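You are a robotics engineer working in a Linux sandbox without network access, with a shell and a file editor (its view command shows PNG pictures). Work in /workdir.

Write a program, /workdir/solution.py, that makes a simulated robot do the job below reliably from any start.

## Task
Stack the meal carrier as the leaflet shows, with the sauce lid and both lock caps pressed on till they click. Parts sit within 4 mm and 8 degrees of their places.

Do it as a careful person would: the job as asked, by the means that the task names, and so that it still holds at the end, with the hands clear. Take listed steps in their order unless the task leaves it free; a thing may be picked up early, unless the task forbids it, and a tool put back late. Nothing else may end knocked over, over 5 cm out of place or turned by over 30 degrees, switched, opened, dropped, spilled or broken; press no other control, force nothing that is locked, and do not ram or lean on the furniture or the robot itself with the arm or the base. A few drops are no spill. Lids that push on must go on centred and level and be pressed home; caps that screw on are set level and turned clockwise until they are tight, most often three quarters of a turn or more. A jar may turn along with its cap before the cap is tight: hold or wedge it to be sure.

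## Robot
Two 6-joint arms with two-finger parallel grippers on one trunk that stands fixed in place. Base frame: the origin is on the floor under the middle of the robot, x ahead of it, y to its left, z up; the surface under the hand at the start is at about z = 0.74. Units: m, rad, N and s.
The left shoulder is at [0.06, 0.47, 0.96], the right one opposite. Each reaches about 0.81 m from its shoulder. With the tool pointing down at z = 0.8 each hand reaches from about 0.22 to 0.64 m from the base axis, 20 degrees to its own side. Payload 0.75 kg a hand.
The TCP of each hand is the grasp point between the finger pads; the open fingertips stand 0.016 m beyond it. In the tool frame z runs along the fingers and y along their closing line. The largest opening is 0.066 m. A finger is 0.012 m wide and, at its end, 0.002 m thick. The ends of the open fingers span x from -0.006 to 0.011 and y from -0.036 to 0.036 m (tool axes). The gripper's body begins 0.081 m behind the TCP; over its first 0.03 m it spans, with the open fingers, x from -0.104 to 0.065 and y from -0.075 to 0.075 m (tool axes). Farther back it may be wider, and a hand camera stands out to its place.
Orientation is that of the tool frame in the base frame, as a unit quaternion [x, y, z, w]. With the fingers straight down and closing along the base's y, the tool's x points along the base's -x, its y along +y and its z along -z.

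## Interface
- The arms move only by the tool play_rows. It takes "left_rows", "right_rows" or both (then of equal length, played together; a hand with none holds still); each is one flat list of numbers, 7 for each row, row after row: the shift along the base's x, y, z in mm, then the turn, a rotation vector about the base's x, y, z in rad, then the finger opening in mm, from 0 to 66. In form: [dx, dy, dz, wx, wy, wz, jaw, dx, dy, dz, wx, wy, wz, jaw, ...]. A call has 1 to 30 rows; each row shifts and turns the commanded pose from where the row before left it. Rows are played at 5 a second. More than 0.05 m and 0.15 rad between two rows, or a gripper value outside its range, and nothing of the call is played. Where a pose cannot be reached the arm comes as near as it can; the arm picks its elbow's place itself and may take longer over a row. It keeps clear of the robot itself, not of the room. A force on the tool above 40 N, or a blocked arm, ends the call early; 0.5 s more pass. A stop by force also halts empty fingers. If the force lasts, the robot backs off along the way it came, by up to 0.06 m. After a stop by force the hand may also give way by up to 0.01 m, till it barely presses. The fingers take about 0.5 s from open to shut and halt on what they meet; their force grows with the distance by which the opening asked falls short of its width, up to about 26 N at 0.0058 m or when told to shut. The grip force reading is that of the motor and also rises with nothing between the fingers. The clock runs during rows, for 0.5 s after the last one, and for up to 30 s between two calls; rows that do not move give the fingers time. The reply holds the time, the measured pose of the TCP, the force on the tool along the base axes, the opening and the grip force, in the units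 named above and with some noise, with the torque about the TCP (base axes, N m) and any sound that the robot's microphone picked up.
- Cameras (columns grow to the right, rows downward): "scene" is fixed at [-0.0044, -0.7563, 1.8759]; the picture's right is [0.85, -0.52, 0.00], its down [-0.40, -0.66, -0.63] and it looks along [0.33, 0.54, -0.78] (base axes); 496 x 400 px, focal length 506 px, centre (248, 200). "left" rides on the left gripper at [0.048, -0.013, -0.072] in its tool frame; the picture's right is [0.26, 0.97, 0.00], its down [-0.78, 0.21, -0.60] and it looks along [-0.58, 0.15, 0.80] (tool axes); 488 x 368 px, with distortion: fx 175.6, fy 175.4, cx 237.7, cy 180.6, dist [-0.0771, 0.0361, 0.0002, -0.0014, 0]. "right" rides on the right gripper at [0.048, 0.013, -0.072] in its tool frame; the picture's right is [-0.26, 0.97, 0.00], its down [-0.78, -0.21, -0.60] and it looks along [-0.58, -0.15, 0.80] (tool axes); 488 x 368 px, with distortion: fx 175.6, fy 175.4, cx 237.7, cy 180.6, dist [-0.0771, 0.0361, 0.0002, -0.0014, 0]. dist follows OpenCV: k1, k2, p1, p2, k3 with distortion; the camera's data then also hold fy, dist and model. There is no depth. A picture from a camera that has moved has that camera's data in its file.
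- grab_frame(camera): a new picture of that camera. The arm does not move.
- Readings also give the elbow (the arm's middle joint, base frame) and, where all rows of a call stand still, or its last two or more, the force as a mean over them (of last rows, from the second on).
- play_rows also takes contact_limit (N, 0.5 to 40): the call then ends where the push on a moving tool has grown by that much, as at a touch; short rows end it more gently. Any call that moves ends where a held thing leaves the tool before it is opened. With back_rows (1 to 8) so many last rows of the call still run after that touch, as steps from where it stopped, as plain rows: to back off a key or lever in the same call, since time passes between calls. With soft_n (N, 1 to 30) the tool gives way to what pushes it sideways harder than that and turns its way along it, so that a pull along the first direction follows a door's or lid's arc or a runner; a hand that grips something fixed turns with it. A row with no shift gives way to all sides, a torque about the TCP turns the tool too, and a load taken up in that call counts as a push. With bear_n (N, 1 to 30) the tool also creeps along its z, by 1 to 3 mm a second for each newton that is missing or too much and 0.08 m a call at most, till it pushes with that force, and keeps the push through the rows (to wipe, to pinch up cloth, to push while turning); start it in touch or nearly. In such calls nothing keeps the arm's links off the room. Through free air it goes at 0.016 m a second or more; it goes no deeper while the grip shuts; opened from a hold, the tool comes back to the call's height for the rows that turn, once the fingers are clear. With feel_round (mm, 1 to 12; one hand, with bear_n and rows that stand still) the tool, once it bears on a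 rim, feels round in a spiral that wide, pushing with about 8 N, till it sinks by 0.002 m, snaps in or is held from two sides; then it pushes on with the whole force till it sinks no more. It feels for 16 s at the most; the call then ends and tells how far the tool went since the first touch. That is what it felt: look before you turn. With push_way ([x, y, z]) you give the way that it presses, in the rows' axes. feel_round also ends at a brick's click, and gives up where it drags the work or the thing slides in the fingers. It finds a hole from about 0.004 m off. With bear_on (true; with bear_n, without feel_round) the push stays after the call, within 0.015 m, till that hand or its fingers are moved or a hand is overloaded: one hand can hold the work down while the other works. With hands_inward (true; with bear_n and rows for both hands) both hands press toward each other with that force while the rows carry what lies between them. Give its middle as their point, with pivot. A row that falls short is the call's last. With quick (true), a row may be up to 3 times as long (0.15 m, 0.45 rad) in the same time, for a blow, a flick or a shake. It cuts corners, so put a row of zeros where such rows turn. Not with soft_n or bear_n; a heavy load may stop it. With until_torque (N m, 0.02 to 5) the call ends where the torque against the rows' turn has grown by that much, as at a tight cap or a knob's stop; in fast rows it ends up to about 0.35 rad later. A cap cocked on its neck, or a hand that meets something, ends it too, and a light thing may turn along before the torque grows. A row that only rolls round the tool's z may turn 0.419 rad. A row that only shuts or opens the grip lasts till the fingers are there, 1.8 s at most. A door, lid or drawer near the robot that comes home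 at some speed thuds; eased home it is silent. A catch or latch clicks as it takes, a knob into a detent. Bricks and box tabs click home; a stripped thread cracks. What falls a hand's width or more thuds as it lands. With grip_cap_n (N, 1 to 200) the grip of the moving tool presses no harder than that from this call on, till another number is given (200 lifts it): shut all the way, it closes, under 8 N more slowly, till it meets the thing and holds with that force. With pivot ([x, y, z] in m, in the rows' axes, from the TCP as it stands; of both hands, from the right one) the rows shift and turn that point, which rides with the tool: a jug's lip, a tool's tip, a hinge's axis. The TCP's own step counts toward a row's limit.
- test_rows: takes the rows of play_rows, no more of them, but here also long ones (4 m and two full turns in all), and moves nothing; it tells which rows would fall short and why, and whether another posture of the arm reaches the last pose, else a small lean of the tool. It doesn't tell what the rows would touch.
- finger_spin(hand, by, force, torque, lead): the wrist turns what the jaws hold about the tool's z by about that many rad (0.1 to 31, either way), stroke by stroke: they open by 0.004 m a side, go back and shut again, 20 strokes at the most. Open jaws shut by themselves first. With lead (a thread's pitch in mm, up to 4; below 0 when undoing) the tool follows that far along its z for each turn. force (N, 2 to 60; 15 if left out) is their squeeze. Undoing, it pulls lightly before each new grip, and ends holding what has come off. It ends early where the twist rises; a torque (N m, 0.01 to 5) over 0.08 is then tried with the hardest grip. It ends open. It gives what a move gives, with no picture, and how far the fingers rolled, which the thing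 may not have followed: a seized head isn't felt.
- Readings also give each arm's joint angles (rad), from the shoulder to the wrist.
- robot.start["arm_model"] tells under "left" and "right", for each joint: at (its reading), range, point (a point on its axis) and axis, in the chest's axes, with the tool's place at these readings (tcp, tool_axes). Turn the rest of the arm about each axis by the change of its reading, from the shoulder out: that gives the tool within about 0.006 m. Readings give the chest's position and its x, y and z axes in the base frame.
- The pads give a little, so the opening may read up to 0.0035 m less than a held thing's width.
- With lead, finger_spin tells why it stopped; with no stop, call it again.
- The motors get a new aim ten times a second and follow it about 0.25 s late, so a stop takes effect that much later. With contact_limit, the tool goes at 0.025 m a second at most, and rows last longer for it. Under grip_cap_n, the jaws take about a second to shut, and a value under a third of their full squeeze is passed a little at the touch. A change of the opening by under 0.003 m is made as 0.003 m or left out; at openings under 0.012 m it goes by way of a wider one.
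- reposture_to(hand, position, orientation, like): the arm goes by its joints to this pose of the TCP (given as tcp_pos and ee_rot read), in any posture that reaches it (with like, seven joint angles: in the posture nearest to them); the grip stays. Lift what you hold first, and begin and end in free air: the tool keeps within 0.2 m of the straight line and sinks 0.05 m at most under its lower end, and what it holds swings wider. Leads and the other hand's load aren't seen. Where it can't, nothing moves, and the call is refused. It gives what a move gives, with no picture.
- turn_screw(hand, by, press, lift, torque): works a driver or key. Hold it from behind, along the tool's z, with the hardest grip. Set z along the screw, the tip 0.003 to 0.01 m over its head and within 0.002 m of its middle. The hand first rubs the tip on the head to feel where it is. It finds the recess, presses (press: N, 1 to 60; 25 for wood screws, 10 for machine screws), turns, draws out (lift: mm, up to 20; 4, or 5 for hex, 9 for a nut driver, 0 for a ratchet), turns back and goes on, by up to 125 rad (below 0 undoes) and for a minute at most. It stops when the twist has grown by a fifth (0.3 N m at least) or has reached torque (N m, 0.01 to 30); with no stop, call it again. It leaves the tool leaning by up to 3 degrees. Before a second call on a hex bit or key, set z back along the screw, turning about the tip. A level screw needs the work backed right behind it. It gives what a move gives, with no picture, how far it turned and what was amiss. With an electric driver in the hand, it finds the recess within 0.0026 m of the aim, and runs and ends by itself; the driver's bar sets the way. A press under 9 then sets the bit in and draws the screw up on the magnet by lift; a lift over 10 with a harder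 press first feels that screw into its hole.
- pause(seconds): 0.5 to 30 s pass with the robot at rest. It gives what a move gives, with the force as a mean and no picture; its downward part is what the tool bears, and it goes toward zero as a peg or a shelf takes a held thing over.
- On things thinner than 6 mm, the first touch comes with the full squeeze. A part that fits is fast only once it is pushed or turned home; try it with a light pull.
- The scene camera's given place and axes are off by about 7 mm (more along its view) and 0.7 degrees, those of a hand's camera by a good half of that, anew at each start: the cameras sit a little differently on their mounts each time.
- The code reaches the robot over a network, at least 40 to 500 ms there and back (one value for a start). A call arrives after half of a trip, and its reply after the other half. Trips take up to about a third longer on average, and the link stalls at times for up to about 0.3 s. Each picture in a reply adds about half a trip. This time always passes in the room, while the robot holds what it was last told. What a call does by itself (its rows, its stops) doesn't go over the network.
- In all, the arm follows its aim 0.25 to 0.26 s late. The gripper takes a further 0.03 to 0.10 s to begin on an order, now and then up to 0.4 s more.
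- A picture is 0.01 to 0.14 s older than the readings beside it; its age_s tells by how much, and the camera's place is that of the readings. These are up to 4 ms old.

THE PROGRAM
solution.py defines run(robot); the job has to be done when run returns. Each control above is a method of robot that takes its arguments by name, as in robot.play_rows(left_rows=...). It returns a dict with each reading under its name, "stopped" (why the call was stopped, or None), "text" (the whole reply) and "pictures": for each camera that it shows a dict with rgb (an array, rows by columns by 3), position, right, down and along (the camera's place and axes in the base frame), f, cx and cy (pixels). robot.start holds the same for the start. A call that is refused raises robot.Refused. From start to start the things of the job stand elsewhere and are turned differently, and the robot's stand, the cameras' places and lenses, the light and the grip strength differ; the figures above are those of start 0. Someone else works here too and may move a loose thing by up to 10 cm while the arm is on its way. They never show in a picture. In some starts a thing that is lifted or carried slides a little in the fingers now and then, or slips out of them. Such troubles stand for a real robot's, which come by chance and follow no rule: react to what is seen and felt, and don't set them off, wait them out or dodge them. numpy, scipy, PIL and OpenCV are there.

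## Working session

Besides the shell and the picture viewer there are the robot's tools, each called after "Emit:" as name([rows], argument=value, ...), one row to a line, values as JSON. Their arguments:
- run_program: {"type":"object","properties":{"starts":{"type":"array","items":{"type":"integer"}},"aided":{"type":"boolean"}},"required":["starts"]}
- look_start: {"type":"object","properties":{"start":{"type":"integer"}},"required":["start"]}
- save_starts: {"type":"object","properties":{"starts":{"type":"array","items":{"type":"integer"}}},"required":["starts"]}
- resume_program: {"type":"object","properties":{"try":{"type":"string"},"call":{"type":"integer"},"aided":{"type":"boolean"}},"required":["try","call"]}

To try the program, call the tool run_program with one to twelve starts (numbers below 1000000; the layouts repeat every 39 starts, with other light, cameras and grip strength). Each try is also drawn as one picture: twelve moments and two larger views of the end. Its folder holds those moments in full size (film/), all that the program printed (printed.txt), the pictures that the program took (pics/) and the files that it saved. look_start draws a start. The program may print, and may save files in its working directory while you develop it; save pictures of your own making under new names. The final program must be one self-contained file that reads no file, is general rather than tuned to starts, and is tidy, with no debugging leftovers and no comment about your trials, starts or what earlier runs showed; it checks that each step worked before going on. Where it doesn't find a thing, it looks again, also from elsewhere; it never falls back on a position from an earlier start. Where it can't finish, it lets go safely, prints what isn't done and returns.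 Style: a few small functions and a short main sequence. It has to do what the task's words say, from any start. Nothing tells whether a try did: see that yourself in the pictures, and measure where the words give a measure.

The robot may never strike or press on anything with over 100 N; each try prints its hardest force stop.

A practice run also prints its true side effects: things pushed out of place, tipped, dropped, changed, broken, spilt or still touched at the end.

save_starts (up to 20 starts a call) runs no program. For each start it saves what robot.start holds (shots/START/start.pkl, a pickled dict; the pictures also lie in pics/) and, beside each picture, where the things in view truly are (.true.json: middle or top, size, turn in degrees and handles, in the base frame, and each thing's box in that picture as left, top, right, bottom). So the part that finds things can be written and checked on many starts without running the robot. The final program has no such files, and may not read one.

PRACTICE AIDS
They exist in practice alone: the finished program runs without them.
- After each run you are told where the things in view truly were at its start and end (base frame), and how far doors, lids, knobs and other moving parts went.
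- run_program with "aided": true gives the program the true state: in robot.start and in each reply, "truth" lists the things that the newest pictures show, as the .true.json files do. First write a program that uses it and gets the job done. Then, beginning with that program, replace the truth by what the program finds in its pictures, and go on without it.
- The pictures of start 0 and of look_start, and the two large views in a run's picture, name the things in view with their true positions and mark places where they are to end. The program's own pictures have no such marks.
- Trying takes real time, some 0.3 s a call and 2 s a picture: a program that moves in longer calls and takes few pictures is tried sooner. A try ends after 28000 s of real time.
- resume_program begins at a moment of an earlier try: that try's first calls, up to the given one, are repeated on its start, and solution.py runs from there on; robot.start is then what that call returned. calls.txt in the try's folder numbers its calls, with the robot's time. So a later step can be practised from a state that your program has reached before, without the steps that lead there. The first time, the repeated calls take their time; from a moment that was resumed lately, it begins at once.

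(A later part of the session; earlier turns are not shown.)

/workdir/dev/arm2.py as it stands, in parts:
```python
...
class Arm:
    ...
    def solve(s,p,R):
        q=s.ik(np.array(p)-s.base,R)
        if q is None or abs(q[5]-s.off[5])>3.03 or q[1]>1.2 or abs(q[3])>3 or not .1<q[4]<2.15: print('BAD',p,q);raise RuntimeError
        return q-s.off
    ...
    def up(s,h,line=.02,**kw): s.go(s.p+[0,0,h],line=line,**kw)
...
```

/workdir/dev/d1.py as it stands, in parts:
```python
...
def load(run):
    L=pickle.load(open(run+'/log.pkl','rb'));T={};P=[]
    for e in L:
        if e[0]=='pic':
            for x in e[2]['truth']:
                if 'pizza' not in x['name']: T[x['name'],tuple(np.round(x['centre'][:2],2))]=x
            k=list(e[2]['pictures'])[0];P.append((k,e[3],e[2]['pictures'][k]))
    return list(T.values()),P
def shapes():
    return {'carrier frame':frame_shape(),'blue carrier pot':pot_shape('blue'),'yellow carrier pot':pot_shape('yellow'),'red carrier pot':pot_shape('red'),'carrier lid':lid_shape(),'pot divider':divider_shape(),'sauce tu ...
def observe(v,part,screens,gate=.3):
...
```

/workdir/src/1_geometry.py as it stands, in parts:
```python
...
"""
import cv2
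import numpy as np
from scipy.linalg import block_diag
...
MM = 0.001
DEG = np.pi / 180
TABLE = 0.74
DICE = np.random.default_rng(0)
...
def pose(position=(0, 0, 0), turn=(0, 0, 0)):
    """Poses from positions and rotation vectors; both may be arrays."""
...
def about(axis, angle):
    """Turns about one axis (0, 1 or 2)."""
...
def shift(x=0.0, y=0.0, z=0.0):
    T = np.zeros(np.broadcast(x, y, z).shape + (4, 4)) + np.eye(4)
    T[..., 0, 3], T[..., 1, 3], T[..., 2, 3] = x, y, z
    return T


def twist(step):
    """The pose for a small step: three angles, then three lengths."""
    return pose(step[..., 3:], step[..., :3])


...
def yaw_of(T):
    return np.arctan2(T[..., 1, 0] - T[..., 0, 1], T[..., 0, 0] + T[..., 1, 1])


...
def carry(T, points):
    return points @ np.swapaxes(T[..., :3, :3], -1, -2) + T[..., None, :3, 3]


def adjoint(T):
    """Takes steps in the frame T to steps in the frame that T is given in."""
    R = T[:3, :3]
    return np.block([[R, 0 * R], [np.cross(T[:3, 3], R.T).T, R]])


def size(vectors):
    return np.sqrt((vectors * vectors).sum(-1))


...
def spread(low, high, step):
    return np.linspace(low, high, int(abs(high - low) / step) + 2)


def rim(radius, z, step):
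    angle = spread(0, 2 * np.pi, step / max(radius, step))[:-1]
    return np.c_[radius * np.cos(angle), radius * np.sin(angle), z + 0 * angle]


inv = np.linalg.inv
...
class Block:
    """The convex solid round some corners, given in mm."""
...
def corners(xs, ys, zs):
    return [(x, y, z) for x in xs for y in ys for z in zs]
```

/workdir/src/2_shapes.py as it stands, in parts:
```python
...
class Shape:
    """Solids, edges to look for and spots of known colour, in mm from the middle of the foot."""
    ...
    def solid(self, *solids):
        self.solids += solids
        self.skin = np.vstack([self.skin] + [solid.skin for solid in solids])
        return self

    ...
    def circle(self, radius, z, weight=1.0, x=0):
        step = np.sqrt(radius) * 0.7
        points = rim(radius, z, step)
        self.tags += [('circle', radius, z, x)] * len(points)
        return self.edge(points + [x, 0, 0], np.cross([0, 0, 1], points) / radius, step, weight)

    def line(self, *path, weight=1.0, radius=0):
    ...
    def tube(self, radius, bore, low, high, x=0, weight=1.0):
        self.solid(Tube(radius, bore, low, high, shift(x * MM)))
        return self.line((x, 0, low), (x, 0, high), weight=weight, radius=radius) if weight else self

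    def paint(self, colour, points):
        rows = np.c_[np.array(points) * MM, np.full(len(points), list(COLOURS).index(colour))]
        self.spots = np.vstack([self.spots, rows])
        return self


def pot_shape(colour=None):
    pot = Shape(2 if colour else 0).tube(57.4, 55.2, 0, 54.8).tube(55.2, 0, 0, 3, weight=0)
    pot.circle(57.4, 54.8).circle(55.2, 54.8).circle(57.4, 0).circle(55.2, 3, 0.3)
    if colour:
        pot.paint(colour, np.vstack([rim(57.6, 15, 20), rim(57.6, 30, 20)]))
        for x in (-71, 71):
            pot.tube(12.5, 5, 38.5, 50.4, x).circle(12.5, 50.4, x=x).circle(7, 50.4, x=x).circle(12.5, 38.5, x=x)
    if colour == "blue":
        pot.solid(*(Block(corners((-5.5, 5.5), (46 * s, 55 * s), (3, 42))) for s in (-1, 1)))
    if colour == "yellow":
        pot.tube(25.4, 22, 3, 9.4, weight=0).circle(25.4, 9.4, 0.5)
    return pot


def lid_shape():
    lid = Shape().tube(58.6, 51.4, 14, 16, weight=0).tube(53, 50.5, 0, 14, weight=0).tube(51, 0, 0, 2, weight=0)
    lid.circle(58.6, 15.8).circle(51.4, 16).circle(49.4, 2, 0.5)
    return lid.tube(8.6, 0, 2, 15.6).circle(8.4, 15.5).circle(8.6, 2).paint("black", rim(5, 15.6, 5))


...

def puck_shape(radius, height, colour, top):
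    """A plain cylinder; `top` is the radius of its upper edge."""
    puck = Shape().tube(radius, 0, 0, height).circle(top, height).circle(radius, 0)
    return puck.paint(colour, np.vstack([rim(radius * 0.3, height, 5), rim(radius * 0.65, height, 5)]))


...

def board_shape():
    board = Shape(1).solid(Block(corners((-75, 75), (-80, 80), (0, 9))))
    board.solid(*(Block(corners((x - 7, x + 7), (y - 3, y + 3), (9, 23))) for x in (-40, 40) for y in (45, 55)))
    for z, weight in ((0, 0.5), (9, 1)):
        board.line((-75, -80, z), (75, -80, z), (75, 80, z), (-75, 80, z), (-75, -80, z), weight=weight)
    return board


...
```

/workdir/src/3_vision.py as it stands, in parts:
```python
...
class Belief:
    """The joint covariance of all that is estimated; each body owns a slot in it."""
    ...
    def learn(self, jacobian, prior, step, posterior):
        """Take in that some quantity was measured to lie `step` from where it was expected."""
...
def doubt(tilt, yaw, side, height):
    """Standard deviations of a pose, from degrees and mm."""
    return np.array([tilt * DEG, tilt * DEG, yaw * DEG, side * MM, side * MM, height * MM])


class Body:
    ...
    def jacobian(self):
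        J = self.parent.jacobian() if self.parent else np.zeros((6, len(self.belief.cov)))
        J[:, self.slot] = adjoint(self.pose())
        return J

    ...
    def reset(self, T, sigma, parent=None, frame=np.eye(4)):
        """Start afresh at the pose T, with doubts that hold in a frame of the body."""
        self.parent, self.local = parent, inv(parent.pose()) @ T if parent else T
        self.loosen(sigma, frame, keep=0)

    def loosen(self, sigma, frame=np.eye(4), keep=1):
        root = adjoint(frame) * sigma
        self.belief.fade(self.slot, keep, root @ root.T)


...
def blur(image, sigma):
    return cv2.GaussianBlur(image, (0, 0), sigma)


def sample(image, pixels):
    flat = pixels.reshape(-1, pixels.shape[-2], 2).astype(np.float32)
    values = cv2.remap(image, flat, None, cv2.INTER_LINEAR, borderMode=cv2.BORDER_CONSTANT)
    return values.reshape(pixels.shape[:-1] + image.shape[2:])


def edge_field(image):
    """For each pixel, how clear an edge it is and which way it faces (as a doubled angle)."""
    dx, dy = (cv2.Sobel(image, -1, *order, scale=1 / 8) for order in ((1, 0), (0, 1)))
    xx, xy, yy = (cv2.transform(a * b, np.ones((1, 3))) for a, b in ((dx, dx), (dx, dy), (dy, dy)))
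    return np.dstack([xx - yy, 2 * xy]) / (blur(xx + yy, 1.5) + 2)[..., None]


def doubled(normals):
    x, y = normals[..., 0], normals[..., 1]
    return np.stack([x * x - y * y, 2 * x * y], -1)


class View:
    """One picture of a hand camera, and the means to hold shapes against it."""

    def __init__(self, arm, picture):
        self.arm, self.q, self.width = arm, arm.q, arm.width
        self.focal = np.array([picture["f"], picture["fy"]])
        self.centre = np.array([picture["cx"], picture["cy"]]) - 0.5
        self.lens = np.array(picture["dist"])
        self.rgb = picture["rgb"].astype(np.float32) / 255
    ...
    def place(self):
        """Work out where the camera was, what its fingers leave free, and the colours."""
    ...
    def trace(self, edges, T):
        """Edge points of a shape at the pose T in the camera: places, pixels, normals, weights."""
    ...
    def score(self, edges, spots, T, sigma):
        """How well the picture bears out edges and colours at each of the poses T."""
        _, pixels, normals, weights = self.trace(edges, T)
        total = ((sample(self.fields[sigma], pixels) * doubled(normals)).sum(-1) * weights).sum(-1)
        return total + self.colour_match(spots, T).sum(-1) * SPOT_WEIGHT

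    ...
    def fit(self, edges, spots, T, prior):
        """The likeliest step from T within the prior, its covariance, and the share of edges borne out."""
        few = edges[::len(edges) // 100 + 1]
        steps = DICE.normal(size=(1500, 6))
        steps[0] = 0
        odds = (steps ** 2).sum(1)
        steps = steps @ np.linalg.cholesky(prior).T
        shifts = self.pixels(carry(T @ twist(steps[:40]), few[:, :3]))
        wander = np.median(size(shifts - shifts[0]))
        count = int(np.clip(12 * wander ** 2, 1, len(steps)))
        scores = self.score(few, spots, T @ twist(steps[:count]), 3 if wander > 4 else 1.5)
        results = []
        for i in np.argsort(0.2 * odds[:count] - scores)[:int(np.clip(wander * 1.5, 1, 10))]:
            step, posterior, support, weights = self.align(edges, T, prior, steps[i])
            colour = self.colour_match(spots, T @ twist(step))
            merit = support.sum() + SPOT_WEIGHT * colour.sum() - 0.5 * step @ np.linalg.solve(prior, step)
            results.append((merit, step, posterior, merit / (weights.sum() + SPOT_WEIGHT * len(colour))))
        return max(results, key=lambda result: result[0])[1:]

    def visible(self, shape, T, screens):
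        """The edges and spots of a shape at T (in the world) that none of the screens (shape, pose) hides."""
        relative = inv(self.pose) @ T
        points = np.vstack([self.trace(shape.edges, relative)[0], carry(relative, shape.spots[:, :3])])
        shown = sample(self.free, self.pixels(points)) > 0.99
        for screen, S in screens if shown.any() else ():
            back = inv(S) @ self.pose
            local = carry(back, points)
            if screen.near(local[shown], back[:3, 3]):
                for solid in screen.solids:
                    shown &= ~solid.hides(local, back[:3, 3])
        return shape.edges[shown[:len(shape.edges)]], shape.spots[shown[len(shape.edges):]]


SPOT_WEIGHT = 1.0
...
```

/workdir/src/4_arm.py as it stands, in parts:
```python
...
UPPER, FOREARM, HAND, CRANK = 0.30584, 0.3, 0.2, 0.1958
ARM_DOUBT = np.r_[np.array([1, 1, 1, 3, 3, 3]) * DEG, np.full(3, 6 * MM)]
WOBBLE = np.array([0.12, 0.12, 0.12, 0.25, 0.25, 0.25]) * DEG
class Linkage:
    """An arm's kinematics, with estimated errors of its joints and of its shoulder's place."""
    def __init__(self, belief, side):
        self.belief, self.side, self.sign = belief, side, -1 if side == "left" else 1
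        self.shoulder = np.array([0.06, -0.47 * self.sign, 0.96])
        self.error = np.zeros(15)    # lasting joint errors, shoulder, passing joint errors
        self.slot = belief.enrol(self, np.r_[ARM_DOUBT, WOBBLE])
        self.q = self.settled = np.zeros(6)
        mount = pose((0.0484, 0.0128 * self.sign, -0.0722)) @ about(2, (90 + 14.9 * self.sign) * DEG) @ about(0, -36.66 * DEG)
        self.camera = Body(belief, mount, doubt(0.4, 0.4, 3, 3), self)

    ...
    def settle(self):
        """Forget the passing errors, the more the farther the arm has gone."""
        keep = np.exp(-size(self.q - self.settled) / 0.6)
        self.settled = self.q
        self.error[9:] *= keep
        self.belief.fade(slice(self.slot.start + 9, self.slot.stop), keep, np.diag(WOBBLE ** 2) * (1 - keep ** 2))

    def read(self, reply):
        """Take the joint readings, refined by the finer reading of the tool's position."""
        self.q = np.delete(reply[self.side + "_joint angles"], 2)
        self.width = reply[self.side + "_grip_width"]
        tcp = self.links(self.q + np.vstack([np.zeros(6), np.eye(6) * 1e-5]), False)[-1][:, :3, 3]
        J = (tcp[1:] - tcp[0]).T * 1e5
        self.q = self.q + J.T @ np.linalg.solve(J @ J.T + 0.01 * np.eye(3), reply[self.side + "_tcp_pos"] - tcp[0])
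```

View /workdir/v/a.png

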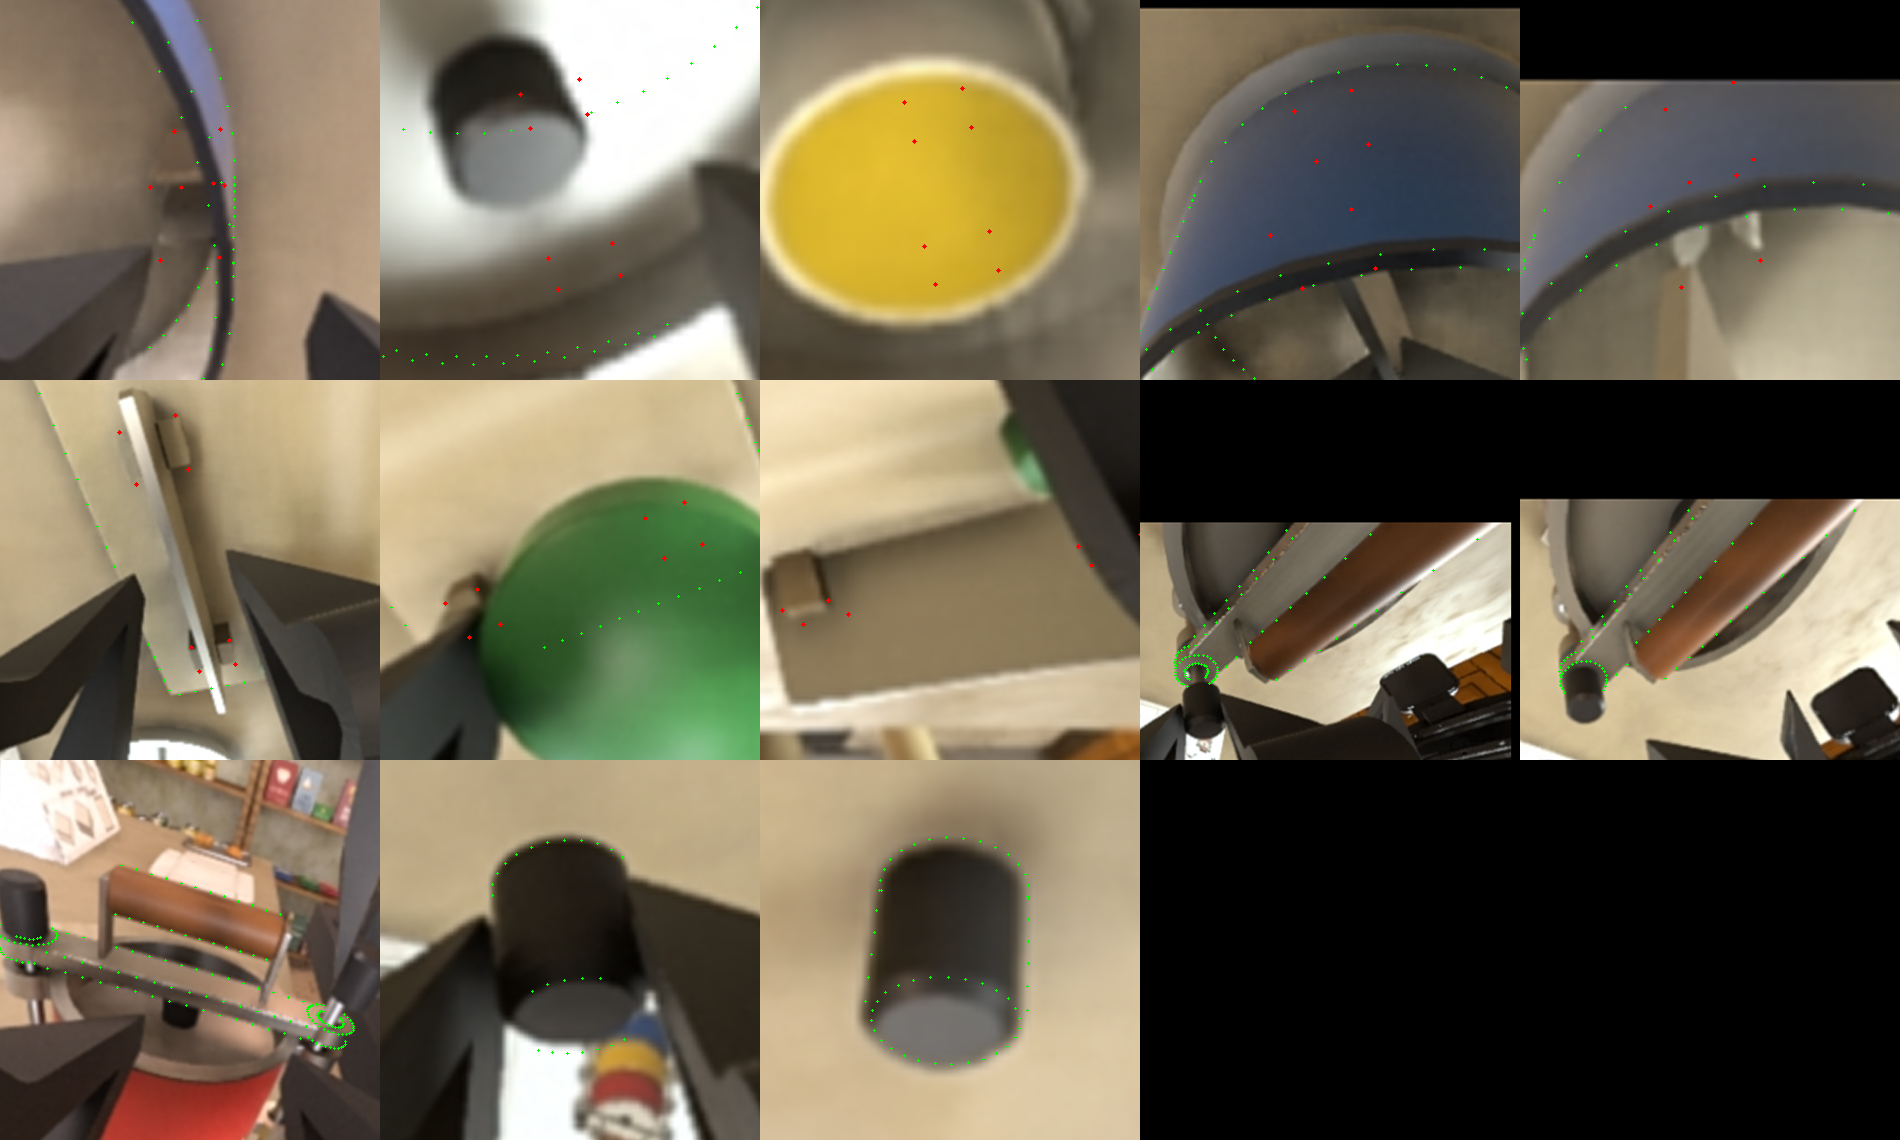

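```bash
cd /workdir; python - <<'E'
s=open('src/2_shapes.py').read()
s=s.replace("corners((-5.5, 5.5), (46 * s, 55 * s), (3, 42))","corners((-5, 5), (47.5 * s, 55 * s), (3, 44))")
a=s.index('def puck_shape');b=s.index('def board_shape')
s=s[:a]+'''def puck_shape(radius, height, colour):
    puck = Shape().tube(radius, 0, 0, height).circle(radius, height).circle(radius, 0)
    return puck.paint(colour, np.vstack([rim(radius * 0.3, height, 5), rim(radius * 0.65, height, 5)]))


def cap_shape():
    cap = Shape().tube(9.7, 0, 0, 19).tube(7.6, 0, 19, 21, weight=0)
    cap.circle(9.7, 19, 0.7).circle(7.6, 21, 0.5).circle(9.7, 0)
    return cap.paint("black", np.vstack([rim(4, 21, 6), rim(9.8, 10, 8), rim(4, 0, 6)]))


def divider_shape(shape=None, y=0, z=0):
    divider = (shape or Shape(2)).solid(Block(corners((-53.5, 53.5), (y - 1.6, y + 1.6), (z, z + 34))))
    for face in (y - 1.6, y + 1.6):
        divider.line(*[(x, face, z + h) for x, h in ((-53.5, 0), (-53.5, 34), (53.5, 34), (53.5, 0), (-53.5, 0))])
    return divider


'''+s[b:]
open('src/2_shapes.py','w').write(s)
s=open('src/4_arm.py').read()
s=s.replace("np.array([1, 1, 1, 3, 3, 3]) * DEG, np.full(3, 6 * MM)","np.array([1, 0.6, 0.6, 3, 2.5, 3]) * DEG, np.full(3, 5 * MM)").replace("doubt(0.4, 0.4, 3, 3)","doubt(0.4, 0.4, 3.5, 3.5)")
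open('src/4_arm.py','w').write(s)
s=open('dev/d1.py').read()
s=s.replace("puck_shape(20,28,'yellow',20)","puck_shape(20,28,'yellow')").replace("puck_shape(23.4,9.4,'green',23.4)","puck_shape(23.4,9.4,'green')").replace("puck_shape(9.7,20.4,'black',8.8)","cap_shape()")
open('dev/d1.py','w').write(s)
s=open('src/3_vision.py').read()
s=s.replace('''            merit = support.sum() + SPOT_WEIGHT * colour.sum() - 0.5 * step @ np.linalg.solve(prior, step)
            results.append((merit, step, posterior, merit / (weights.sum() + SPOT_WEIGHT * len(colour))))
        return max(results, key=lambda result: result[0])[1:]
''','''            merit = support.sum() + SPOT_WEIGHT * colour.sum() - 0.5 * step @ np.linalg.solve(prior, step)
            tint = min(1, (colour.sum() + 1) / (0.3 * len(colour) + 1))
            results.append((merit, step, posterior, tint * support.sum() / weights.sum(), weights.sum()))
        return Match(*max(results, key=lambda result: result[0])[1:])
''')
s=s.replace('''class View:''','''Match = namedtuple("Match", "step cov quality weight")


class View:''')
s=s.replace('''    def visible(self, shape''','''    def covers(self, T):
        """Whether the place T lies in or near the picture."""
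        return (abs(self.pixels((inv(self.pose) @ T)[:3, 3]) - self.centre) < self.centre + 60).all()

    def visible(self, shape''')
s+='''

class Chart:
    """Maps, seen from straight above, of the edges and colours that some views show at a given height."""
    CELL = 2.5 * MM

    def __init__(self, views, low=(0.17, -0.85), high=(0.95, 0.65)):
        self.views, self.levels = views, {}
        self.grid = np.dstack(np.meshgrid(*(np.arange(a, b, self.CELL) for a, b in zip(low, high)), [0.0]))

    def level(self, z):
        z = round(z / 0.005) * 0.005
        if z not in self.levels:
            total, count = 0, 0.25
            for view in self.views:
                points = carry(inv(view.pose), self.grid + [0, 0, z]).astype(np.float32)
                pixels = view.pixels(points).astype(np.float32)
                weight = cv2.erode(sample(view.free, pixels), None) * np.minimum(0.42 / size(points), 1) ** 4
                maps = [edge_field(sample(view.image, pixels))] + [sample(c, pixels) for c in view.colours]
                total, count = total + np.dstack(maps) * weight[..., None], count + weight
            self.levels[z] = [np.pad(blur(layer / count, 1.2), 100) for layer in np.moveaxis(total, 2, 0)]
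        return self.levels[z]

    def scores(self, shape, T):
        """How well the shape fits, posed as T but shifted to each second cell."""
        edges = shape.edges[(abs(shape.edges[:, 5]) < 0.1) & (shape.edges[:, 8] == 0)]
        edges = edges[::len(edges) // 120 + 1]
        facing = -doubled(edges[:, 3:6] @ T[:3, :3].T) * edges[:, 7:8] / len(edges)
        terms = [(p, layer, w[layer]) for p, w in zip(carry(T, edges[:, :3]), facing) for layer in (0, 1)]
        terms += [(p, 2 + int(colour), 0.6 / len(shape.spots))
                  for p, colour in zip(carry(T, shape.spots[:, :3]), shape.spots[:, 3])]
        rows, columns = self.grid.shape[:2]
        total = np.zeros(self.grid[::2, ::2].shape[:2], np.float32)
        for p, layer, weight in terms:
            x, y = (p[:2] / self.CELL).round().astype(int) + 100
            total += np.float32(weight) * self.level(p[2])[layer][y:y + rows:2, x:x + columns:2]
        return total

    def candidates(self, shape, allowed, count, height=TABLE):
        """The best upright poses of a shape on allowed cells."""
        step = max(0.007 / size(shape.edges[:, :2]).max(), 3 * DEG)
        yaws = spread(0, 2 * np.pi / shape.turns, step)[:-1] if shape.turns else [0]
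        scores = np.array([self.scores(shape, shift(z=height) @ about(2, yaw)) for yaw in yaws])
        cells = self.grid[::2, ::2]
        best = scores.max(0) * allowed(cells)
        for _ in range(count):
            i, j = np.unravel_index(best.argmax(), best.shape)
            if best[i, j] > 0.08:
                yield shift(*cells[i, j, :2], height) @ about(2, yaws[scores[:, i, j].argmax()])
            best[size(cells - cells[i, j]) < 0.025] = 0
'''
open('src/3_vision.py','w').write(s)
s=open('src/1_geometry.py').read()
s=s.replace('import cv2\n','from collections import namedtuple\n\nimport cv2\n')
open('src/1_geometry.py','w').write(s)
E
cat > src/5_world.py <<'E'


# ---------------------------------------------------------------- the things on the table

class Part(Body):
    def __init__(self, belief, name, shape, radius):
        super().__init__(belief, np.eye(4), np.zeros(6))
        self.name, self.shape, self.radius = name, shape, radius
        self.known = False

    def covers(self, points):
        """Which points lie over the part's outline."""
        local = carry(inv(self.pose()), points)[..., :2]
        if self.shape.turns == 1:
            return (abs(local) < abs(self.shape.skin[:, :2]).max(0)).all(-1)
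        return size(local) < self.radius


class World:
    def __init__(self):
        self.belief = Belief()
        self.parts = []

    def add(self, name, shape, radius):
        self.parts.append(Part(self.belief, name, shape, radius * MM))
        return self.parts[-1]

    def screens(self, view, without=None):
        return [(part.shape, part.pose()) for part in self.parts if part.known and part is not without]

    def observe(self, view, part, screens, least=0.3):
        """Match one part in the view and, if it fits, learn from it. None if too little of it is in sight."""
        view.pose, T = view.arm.camera.pose(), part.pose()
        if not view.covers(T):
            return None
        edges, spots = view.visible(part.shape, T, screens)
        relative = inv(view.pose) @ T
        if len(edges) < 12 or view.trace(edges, relative)[3].sum() < 10:
            return None
        H = adjoint(inv(T)) @ (part.jacobian() - view.arm.camera.jacobian())
        prior = H @ self.belief.cov @ H.T + np.diag(doubt(0.2, 0.2, 0.3, 0.3) ** 2)
        match = view.fit(edges, spots, relative, prior)
        if match.quality > least:
            self.belief.learn(H, prior, match.step, match.cov)
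        return match

    def update(self, view, parts, least=0.35):
        """Match the parts in the view, the largest in the picture first."""
        view.arm.q = view.q
        view.arm.settle()
        view.place()
        screens = self.screens(view)
        parts = sorted((part for part in parts if part.known),
                       key=lambda part: -view.trace(view.visible(part.shape, part.pose(), [])[0], inv(view.pose) @ part.pose())[3].sum())
        matches = {part: self.observe(view, part, screens, least) for part in parts}
        view.place()
        return matches

    def vacant(self, part, points):
        """Which of these places on the table no other part takes up."""
        taken = [other.covers(points) for other in self.parts
                 if other.known and other is not part and other.name != "board"]
        return ~np.any(taken + [np.zeros(points.shape[:-1], bool)], axis=0)

    def polish(self, shape, views, poses, sigma):
        """The best pose near the given ones, by random search over several views."""
        edges = shape.edges[::len(shape.edges) // 100 + 1]
        for scale, fineness in ((1, 3), (0.6, 1.5), (0.3, 1.5)):
            poses = poses[np.arange(240) % len(poses)] @ twist(DICE.normal(size=(240, 6)) * sigma * scale)
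            scores = sum(view.score(edges, shape.spots, inv(view.pose) @ poses, fineness) for view in views)
            poses = poses[np.argsort(-scores)[:6]]
        return poses[0]

    def rate(self, part, views, T):
        """The share of the part's outline that the views bear out at the pose T."""
        screens = self.screens(None, part) + [(part.shape, T)]
        support, weight = 0, 12
        for view in views:
            edges, spots = view.visible(part.shape, T, screens)
            if len(edges) > 10:
                match = view.fit(edges, spots, inv(view.pose) @ T, np.diag(doubt(0.3, 0.5, 0.6, 0.6) ** 2))
                support, weight = support + match.quality * match.weight, weight + match.weight
        return support / weight

    def search(self, part, chart, count=5):
        """The part's best pose on the chart, and its rating."""
        results = [(0, None)]
        for T in chart.candidates(part.shape, lambda cells: self.vacant(part, cells), count):
            views = [view for view in chart.views if view.covers(T)]
            turn = (0.003 / size(part.shape.edges[:, :2]).max()) / DEG
            poses = T @ about(2, spread(0, np.pi, 3 * DEG)) if part.name == "frame" else T[None]
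            T = self.polish(part.shape, views, poses, doubt(0, turn, 2.5, 0))
            results.append((self.rate(part, views, T), T))
            DBG.append((part.name, results[-1]))
        return max(results, key=lambda result: result[0])

    def calibrate(self, views):
        """A first calibration of both arms, on whatever pots and lids each picture shows."""
        start = self.belief.cov.copy()
        marks = []
        for view in views:
            self.update(view, marks, 0.4)
            chart = Chart([view])
            for shape in (LID, PLAIN_POT):
                mark = None
                for T in chart.candidates(shape, lambda cells: self.vacant(None, cells), 4):
                    if any(size(T[:2, 3] - other.pose()[:2, 3]) < 0.1 for other in marks) or size(T[:3, 3] - view.pose[:3, 3]) > 0.55:
                        continue
                    mark = mark or self.add("mark", shape, 60)
                    mark.reset(T, doubt(0.1, 0, 15, 0.2))
                    match = self.observe(view, mark, [(shape, T)], 0.5)
                    DBG.append(('mark', shape is LID, T[:2, 3], match and match[2:]))
                    if match and match.quality > 0.5:
                        mark.known = True
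                        marks.append(mark)
                        mark = None
        self.replay(views, start, marks)
        self.parts = [part for part in self.parts if part.name != "mark"]
        return marks

    def replay(self, views, start, parts):
        """Go through the views again, starting from the present estimates but with the first doubts."""
        self.belief.cov[:] = 0
        self.belief.cov[:len(start), :len(start)] = start
        for part in parts:
            part.loosen(doubt(0.1, 3 * bool(part.shape.turns), 5, 0.2))
        for view in views:
            self.update(view, parts)


DBG = []
LID, PLAIN_POT = lid_shape(), pot_shape()
E
cat > dev/d6.py <<'E'
from d1 import *
def do(run,verbose=0):
    T,P=load(run);w=World();A={s:Linkage(w.belief,s) for s in('left','right')};V=[];t0=time.time();DBG.clear()
    for k,d,pic in P: A[k].read(d);V.append(View(A[k],pic))
    start=w.belief.cov.copy();marks=w.calibrate(V);t1=time.time()
    def err(p,names):
        c=[t for t in T if any(n in t['name'] for n in names)]
        if not c: return 'none'
        t=min(c,key=lambda t:size(p[:2,3]-t['centre'][:2]));return ((p[:2,3]-t['centre'][:2])/MM).round().astype(int).tolist(),round((yaw_of(p)/DEG-t['yaw']+90)%180-90)
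    print(run,'marks',[err(m.pose(),['r pot','carrier lid'])[0] for m in marks],'%.0fs'%(t1-t0))
    if verbose: [print('   ',d) for d in DBG]
    SH=shapes();SH['drying board']=divider_shape(board_shape(),50,9);chart=Chart(V);out=[]
    for n,full,r in [('leaflet','meal carrier leaflet',0),('blue','blue carrier pot',60),('yellow','yellow carrier pot',60),('red','red carrier pot',60)]+[('lid','carrier lid',60)]*3+[('frame','carrier frame',62),('board','drying board',0),('handle','carrier handle',15),('tub','sauce tub',22),('sauce','sauce lid',25),('cap','lock cap',15),('cap','lock cap',15)]:
        p=w.add(n,SH[full],r);DBG.clear();q,X=w.search(p,chart)
        if X is not None: p.reset(X,doubt(.1,2,3,.2));p.known=True
        alt=[d[1][0] for d in DBG if size(d[1][1][:2,3]-X[:2,3])>.02 and max(map(abs,(err(d[1][1],[full])[0])))>15]
        out.append('%s %.2f/%.2f %s'%(n,q,max(alt+[0]),err(X,[full]) if X is not None else None))
    print('  ',' | '.join(out),'%.0fs'%(time.time()-t1),flush=True)
if __name__=='__main__':
    if sys.argv[1] in '01': [do(r) for r in sorted(glob.glob('runs/019_*'))[int(sys.argv[1])::2]]
    else: do(sys.argv[1],1)
E
python dev/d6.py 0 > v/o0 2>&1 & python dev/d6.py 1 > v/o1 2>&1; wait; cat v/o0 v/o1
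```

```text
runs/019_start0 marks [[-2, -3], [3, -3], [1, -6], [-5, -10], [-6, -7], [-7, -7]] 24s
   leaflet 0.58/0.35 ([0, -11], 0) | blue 0.46/0.16 ([-2, -2], 0) | yellow 0.49/0.16 ([0, -6], 0) | red 0.52/0.04 ([4, -4], 1) | lid 0.72/0.09 ([-7, -7], -10) | lid 0.69/0.09 ([-5, -10], -4) | lid 0.68/0.09 ([-6, -7], 86) | frame 0.55/0.19 ([-2, -7], 0) | board 0.52/0.26 ([-8, -11], -1) | handle 0.46/0.05 ([-3, -5], -1) | tub 0.51/0.09 ([-10, -9], -57) | sauce 0.42/0.03 ([-4, -12], 63) | cap 0.52/0.12 ([-5, -9], -62) | cap 0.46/0.13 ([-9, -10], -34) 43s
runs/019_start11 marks [[1, 6], [-2, 1], [3, 2], [0, -5], [-2, -4], [-3, -5]] 26s
   leaflet 0.48/0.31 ([6, -6], 0) | blue 0.42/0.14 ([-2, 1], -1) | yellow 0.50/0.14 ([2, 2], 1) | red 0.45/0.06 ([-1, 5], 1) | lid 0.62/0.10 ([-2, -4], 80) | lid 0.59/0.10 ([-3, -6], -23) | lid 0.59/0.10 ([-1, -5], -83) | frame 0.51/0.15 ([0, -3], 0) | board 0.50/0.31 ([-2, -5], 0) | handle 0.45/0.18 ([-2, -2], 0) | tub 0.37/0.09 ([0, -2], 58) | sauce 0.38/0.06 ([-1, -7], -83) | cap 0.41/0.06 ([0, -4], -59) | cap 0.39/0.08 ([1, -6], -65) 37s
runs/019_start17 marks [[-2, 7], [1, 7], [1, 1], [-2, 5], [1, -1], [0, 1]] 18s
   leaflet 0.54/0.36 ([2, 4], 1) | blue 0.44/0.13 ([-2, 4], 1) | yellow 0.47/0.13 ([1, 7], 1) | red 0.48/0.04 ([-3, 7], 1) | lid 0.65/0.06 ([0, 0], -3) | lid 0.62/0.06 ([1, 2], -82) | lid 0.54/0.06 ([1, 1], 88) | frame 0.58/0.15 ([0, 5], 0) | board 0.59/0.35 ([0, 1], 0) | handle 0.50/0.21 ([-1, 3], 1) | tub 0.46/0.03 ([1, 3], -58) | sauce 0.65/0.13 ([1, 3], -48) | cap 0.31/0.09 ([2, 2], 43) | cap 0.28/0.10 ([-1, 0], 20) 29s
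runs/019_start3 marks [[0, 6], [4, 5], [4, 1], [2, -1], [0, 3], [4, -2]] 24s
   leaflet 0.53/0.37 ([6, 3], 0) | blue 0.42/0.13 ([0, 3], 1) | yellow 0.51/0.09 ([4, 5], 0) | red 0.49/0.03 ([-1, 6], 1) | lid 0.65/0.14 ([2, -1], -85) | lid 0.62/0.13 ([4, 0], -88) | lid 0.60/0.07 ([4, -2], -86) | frame 0.59/0.11 ([3, 1], 1) | board 0.55/0.28 ([4, -2], 0) | handle 0.46/0.22 ([2, -2], 0) | tub 0.33/0.09 ([6, 2], 78) | sauce 0.63/0.03 ([4, 1], 34) | cap 0.40/0.12 ([5, -2], -58) | cap 0.34/0.12 ([5, -3], 84) 41s
runs/019_start35 marks [[11, 3], [8, -1], [10, -1], [4, -7], [2, -8], [6, -8]] 24s
   leaflet 0.59/0.32 ([10, -10], 0) | blue 0.57/0.12 ([7, -1], 1) | yellow 0.54/0.12 ([10, -1], 0) | red 0.56/0.05 ([11, 4], 0) | lid 0.67/0.08 ([2, -7], 9) | lid 0.66/0.08 ([5, -8], 78) | lid 0.63/0.08 ([4, -7], -89) | frame 0.57/0.10 ([8, -5], -1) | board 0.60/0.34 ([3, -8], 0) | handle 0.47/0.25 ([4, -4], 1) | tub 0.39/0.11 ([9, -11], 21) | sauce 0.63/0.06 ([5, -8], -3) | cap 0.43/0.08 ([3, -8], -68) | cap 0.28/0.08 ([2, -7], -4) 42s
runs/019_start7 marks [[1, 3], [1, 1], [3, 1], [3, -4], [2, -3], [4, -2]] 25s
   leaflet 0.54/0.37 ([3, 1], 1) | blue 0.49/0.27 ([1, 1], 1) | yellow 0.57/0.26 ([3, 2], 0) | red 0.53/0.05 ([0, 4], 1) | lid 0.63/0.10 ([3, -3], 77) | lid 0.63/0.10 ([1, -3], -81) | lid 0.60/0.11 ([4, -2], 7) | frame 0.58/0.12 ([3, 0], 0) | board 0.58/0.37 ([3, -3], 1) | handle 0.55/0.18 ([2, -2], 1) | tub 0.38/0.11 ([5, -3], 19) | sauce 0.68/0.02 ([5, -4], 29) | cap 0.47/0.13 ([5, -2], -86) | cap 0.20/0.12 ([7, -4], 32) 41s
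runs/019_start1 marks [[7, 4], [3, 1], [6, 0], [3, -6], [0, -4], [0, -6]] 25s
   leaflet 0.43/0.14 ([5, -6], -1) | blue 0.46/0.12 ([2, 0], 0) | yellow 0.52/0.12 ([5, 0], 0) | red 0.53/0.07 ([7, 4], 0) | lid 0.67/0.08 ([-1, -4], -87) | lid 0.65/0.08 ([0, -6], -75) | lid 0.64/0.08 ([2, -6], 56) | frame 0.54/0.15 ([4, -4], 0) | board 0.52/0.29 ([-1, -6], 0) | handle 0.42/0.26 ([2, -4], 0) | tub 0.26/0.10 ([1, -7], 34) | sauce 0.64/0.02 ([0, -4], 89) | cap 0.25/0.09 ([-1, -5], 88) | cap 0.18/0.09 ([5, -8], 53) 42s
runs/019_start13 marks [[5, 3], [2, 0], [6, -3], [-1, -8], [-4, -6], [-5, -7]] 25s
   leaflet 0.44/0.33 ([6, -8], -1) | blue 0.52/0.15 ([2, 0], 1) | yellow 0.53/0.14 ([5, -3], 0) | red 0.44/0.07 ([4, 3], 0) | lid 0.67/0.08 ([-1, -8], -7) | lid 0.65/0.08 ([-5, -7], 3) | lid 0.63/0.08 ([-4, -7], -88) | frame 0.55/0.11 ([2, -6], 0) | board 0.61/0.26 ([-5, -11], 0) | handle 0.50/0.26 ([-1, -4], 0) | tub 0.28/0.04 ([-4, -11], 22) | sauce 0.60/0.05 ([1, -9], 4) | cap 0.48/0.13 ([-6, -8], -30) | cap 0.42/0.13 ([-5, -10], 25) 37s
runs/019_start23 marks [[2, 1], [1, -1], [3, -1], [2, -4], [0, -3], [0, -4]] 18s
   leaflet 0.60/0.37 ([3, -3], 1) | blue 0.58/0.18 ([1, -1], 1) | yellow 0.57/0.18 ([2, -1], 1) | red 0.54/0.03 ([2, 1], 0) | lid 0.66/0.10 ([0, -3], 78) | lid 0.64/0.10 ([0, -4], -86) | lid 0.64/0.10 ([1, -4], 0) | frame 0.57/0.11 ([1, -3], 0) | board 0.56/0.35 ([0, -5], 0) | handle 0.46/0.30 ([2, -4], 0) | tub 0.42/0.05 ([0, -6], -23) | sauce 0.58/0.03 ([1, -5], 2) | cap 0.41/0.08 ([1, -4], 73) | cap 0.36/0.08 ([0, -5], -90) 37s
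runs/019_start31 marks [[1, -3], [0, -5], [2, -5], [-3, -7], [-4, -8], [-2, -9]] 25s
   leaflet 0.64/0.39 ([-1, -11], 0) | blue 0.49/0.23 ([0, -5], 0) | yellow 0.51/0.23 ([1, -3], 1) | red 0.44/0.07 ([1, -2], -1) | lid 0.65/0.10 ([-3, -7], 81) | lid 0.60/0.10 ([-2, -8], -20) | lid 0.59/0.10 ([-5, -9], -3) | frame 0.51/0.12 ([0, -7], -1) | board 0.41/0.26 ([-6, -10], 0) | handle 0.38/0.20 ([-1, -6], 0) | tub 0.43/0.12 ([-1, -6], -80) | sauce 0.33/0.06 ([0, -11], 78) | cap 0.36/0.06 ([0, -8], 21) | cap 0.21/0.09 ([0, -10], 53) 42s
runs/019_start5 marks [[-2, 4], [-3, 1], [0, 1], [-2, -2], [-5, -3], [-3, -2]] 24s
   leaflet 0.44/0.11 ([1, -3], 0) | blue 0.45/0.12 ([-3, 1], 1) | yellow 0.47/0.13 ([1, 1], -1) | red 0.49/0.07 ([-1, 3], 0) | lid 0.68/0.07 ([-5, -2], 86) | lid 0.62/0.07 ([-2, -1], 88) | lid 0.62/0.07 ([-3, -2], 79) | frame 0.62/0.18 ([0, -1], 0) | board 0.57/0.30 ([-4, -3], 0) | handle 0.55/0.38 ([-2, 0], -1) | tub 0.36/0.05 ([-9, -4], -71) | sauce 0.70/0.04 ([-3, -2], 37) | cap 0.47/0.17 ([-2, 0], -68) | cap 0.33/0.17 ([-4, -3], 8) 40s
runs/019_start9 marks [[0, 1], [1, 0], [-2, -1], [0, -2], [0, -3], [1, -3]] 24s
   leaflet 0.61/0.41 ([2, 1], 0) | blue 0.42/0.18 ([-1, -2], 0) | yellow 0.42/0.17 ([0, 0], -1) | red 0.48/0.05 ([-1, 1], 0) | lid 0.64/0.05 ([0, -3], -88) | lid 0.63/0.05 ([0, -2], -89) | lid 0.60/0.09 ([0, -2], -88) | frame 0.62/0.16 ([1, -1], 0) | board 0.57/0.41 ([1, -3], 1) | handle 0.53/0.24 ([1, -3], 0) | tub 0.39/0.02 ([1, -3], 58) | sauce 0.66/0.04 ([2, -1], -62) | cap 0.48/0.14 ([1, -4], 8) | cap 0.40/0.16 ([2, -2], -56) 41s
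```

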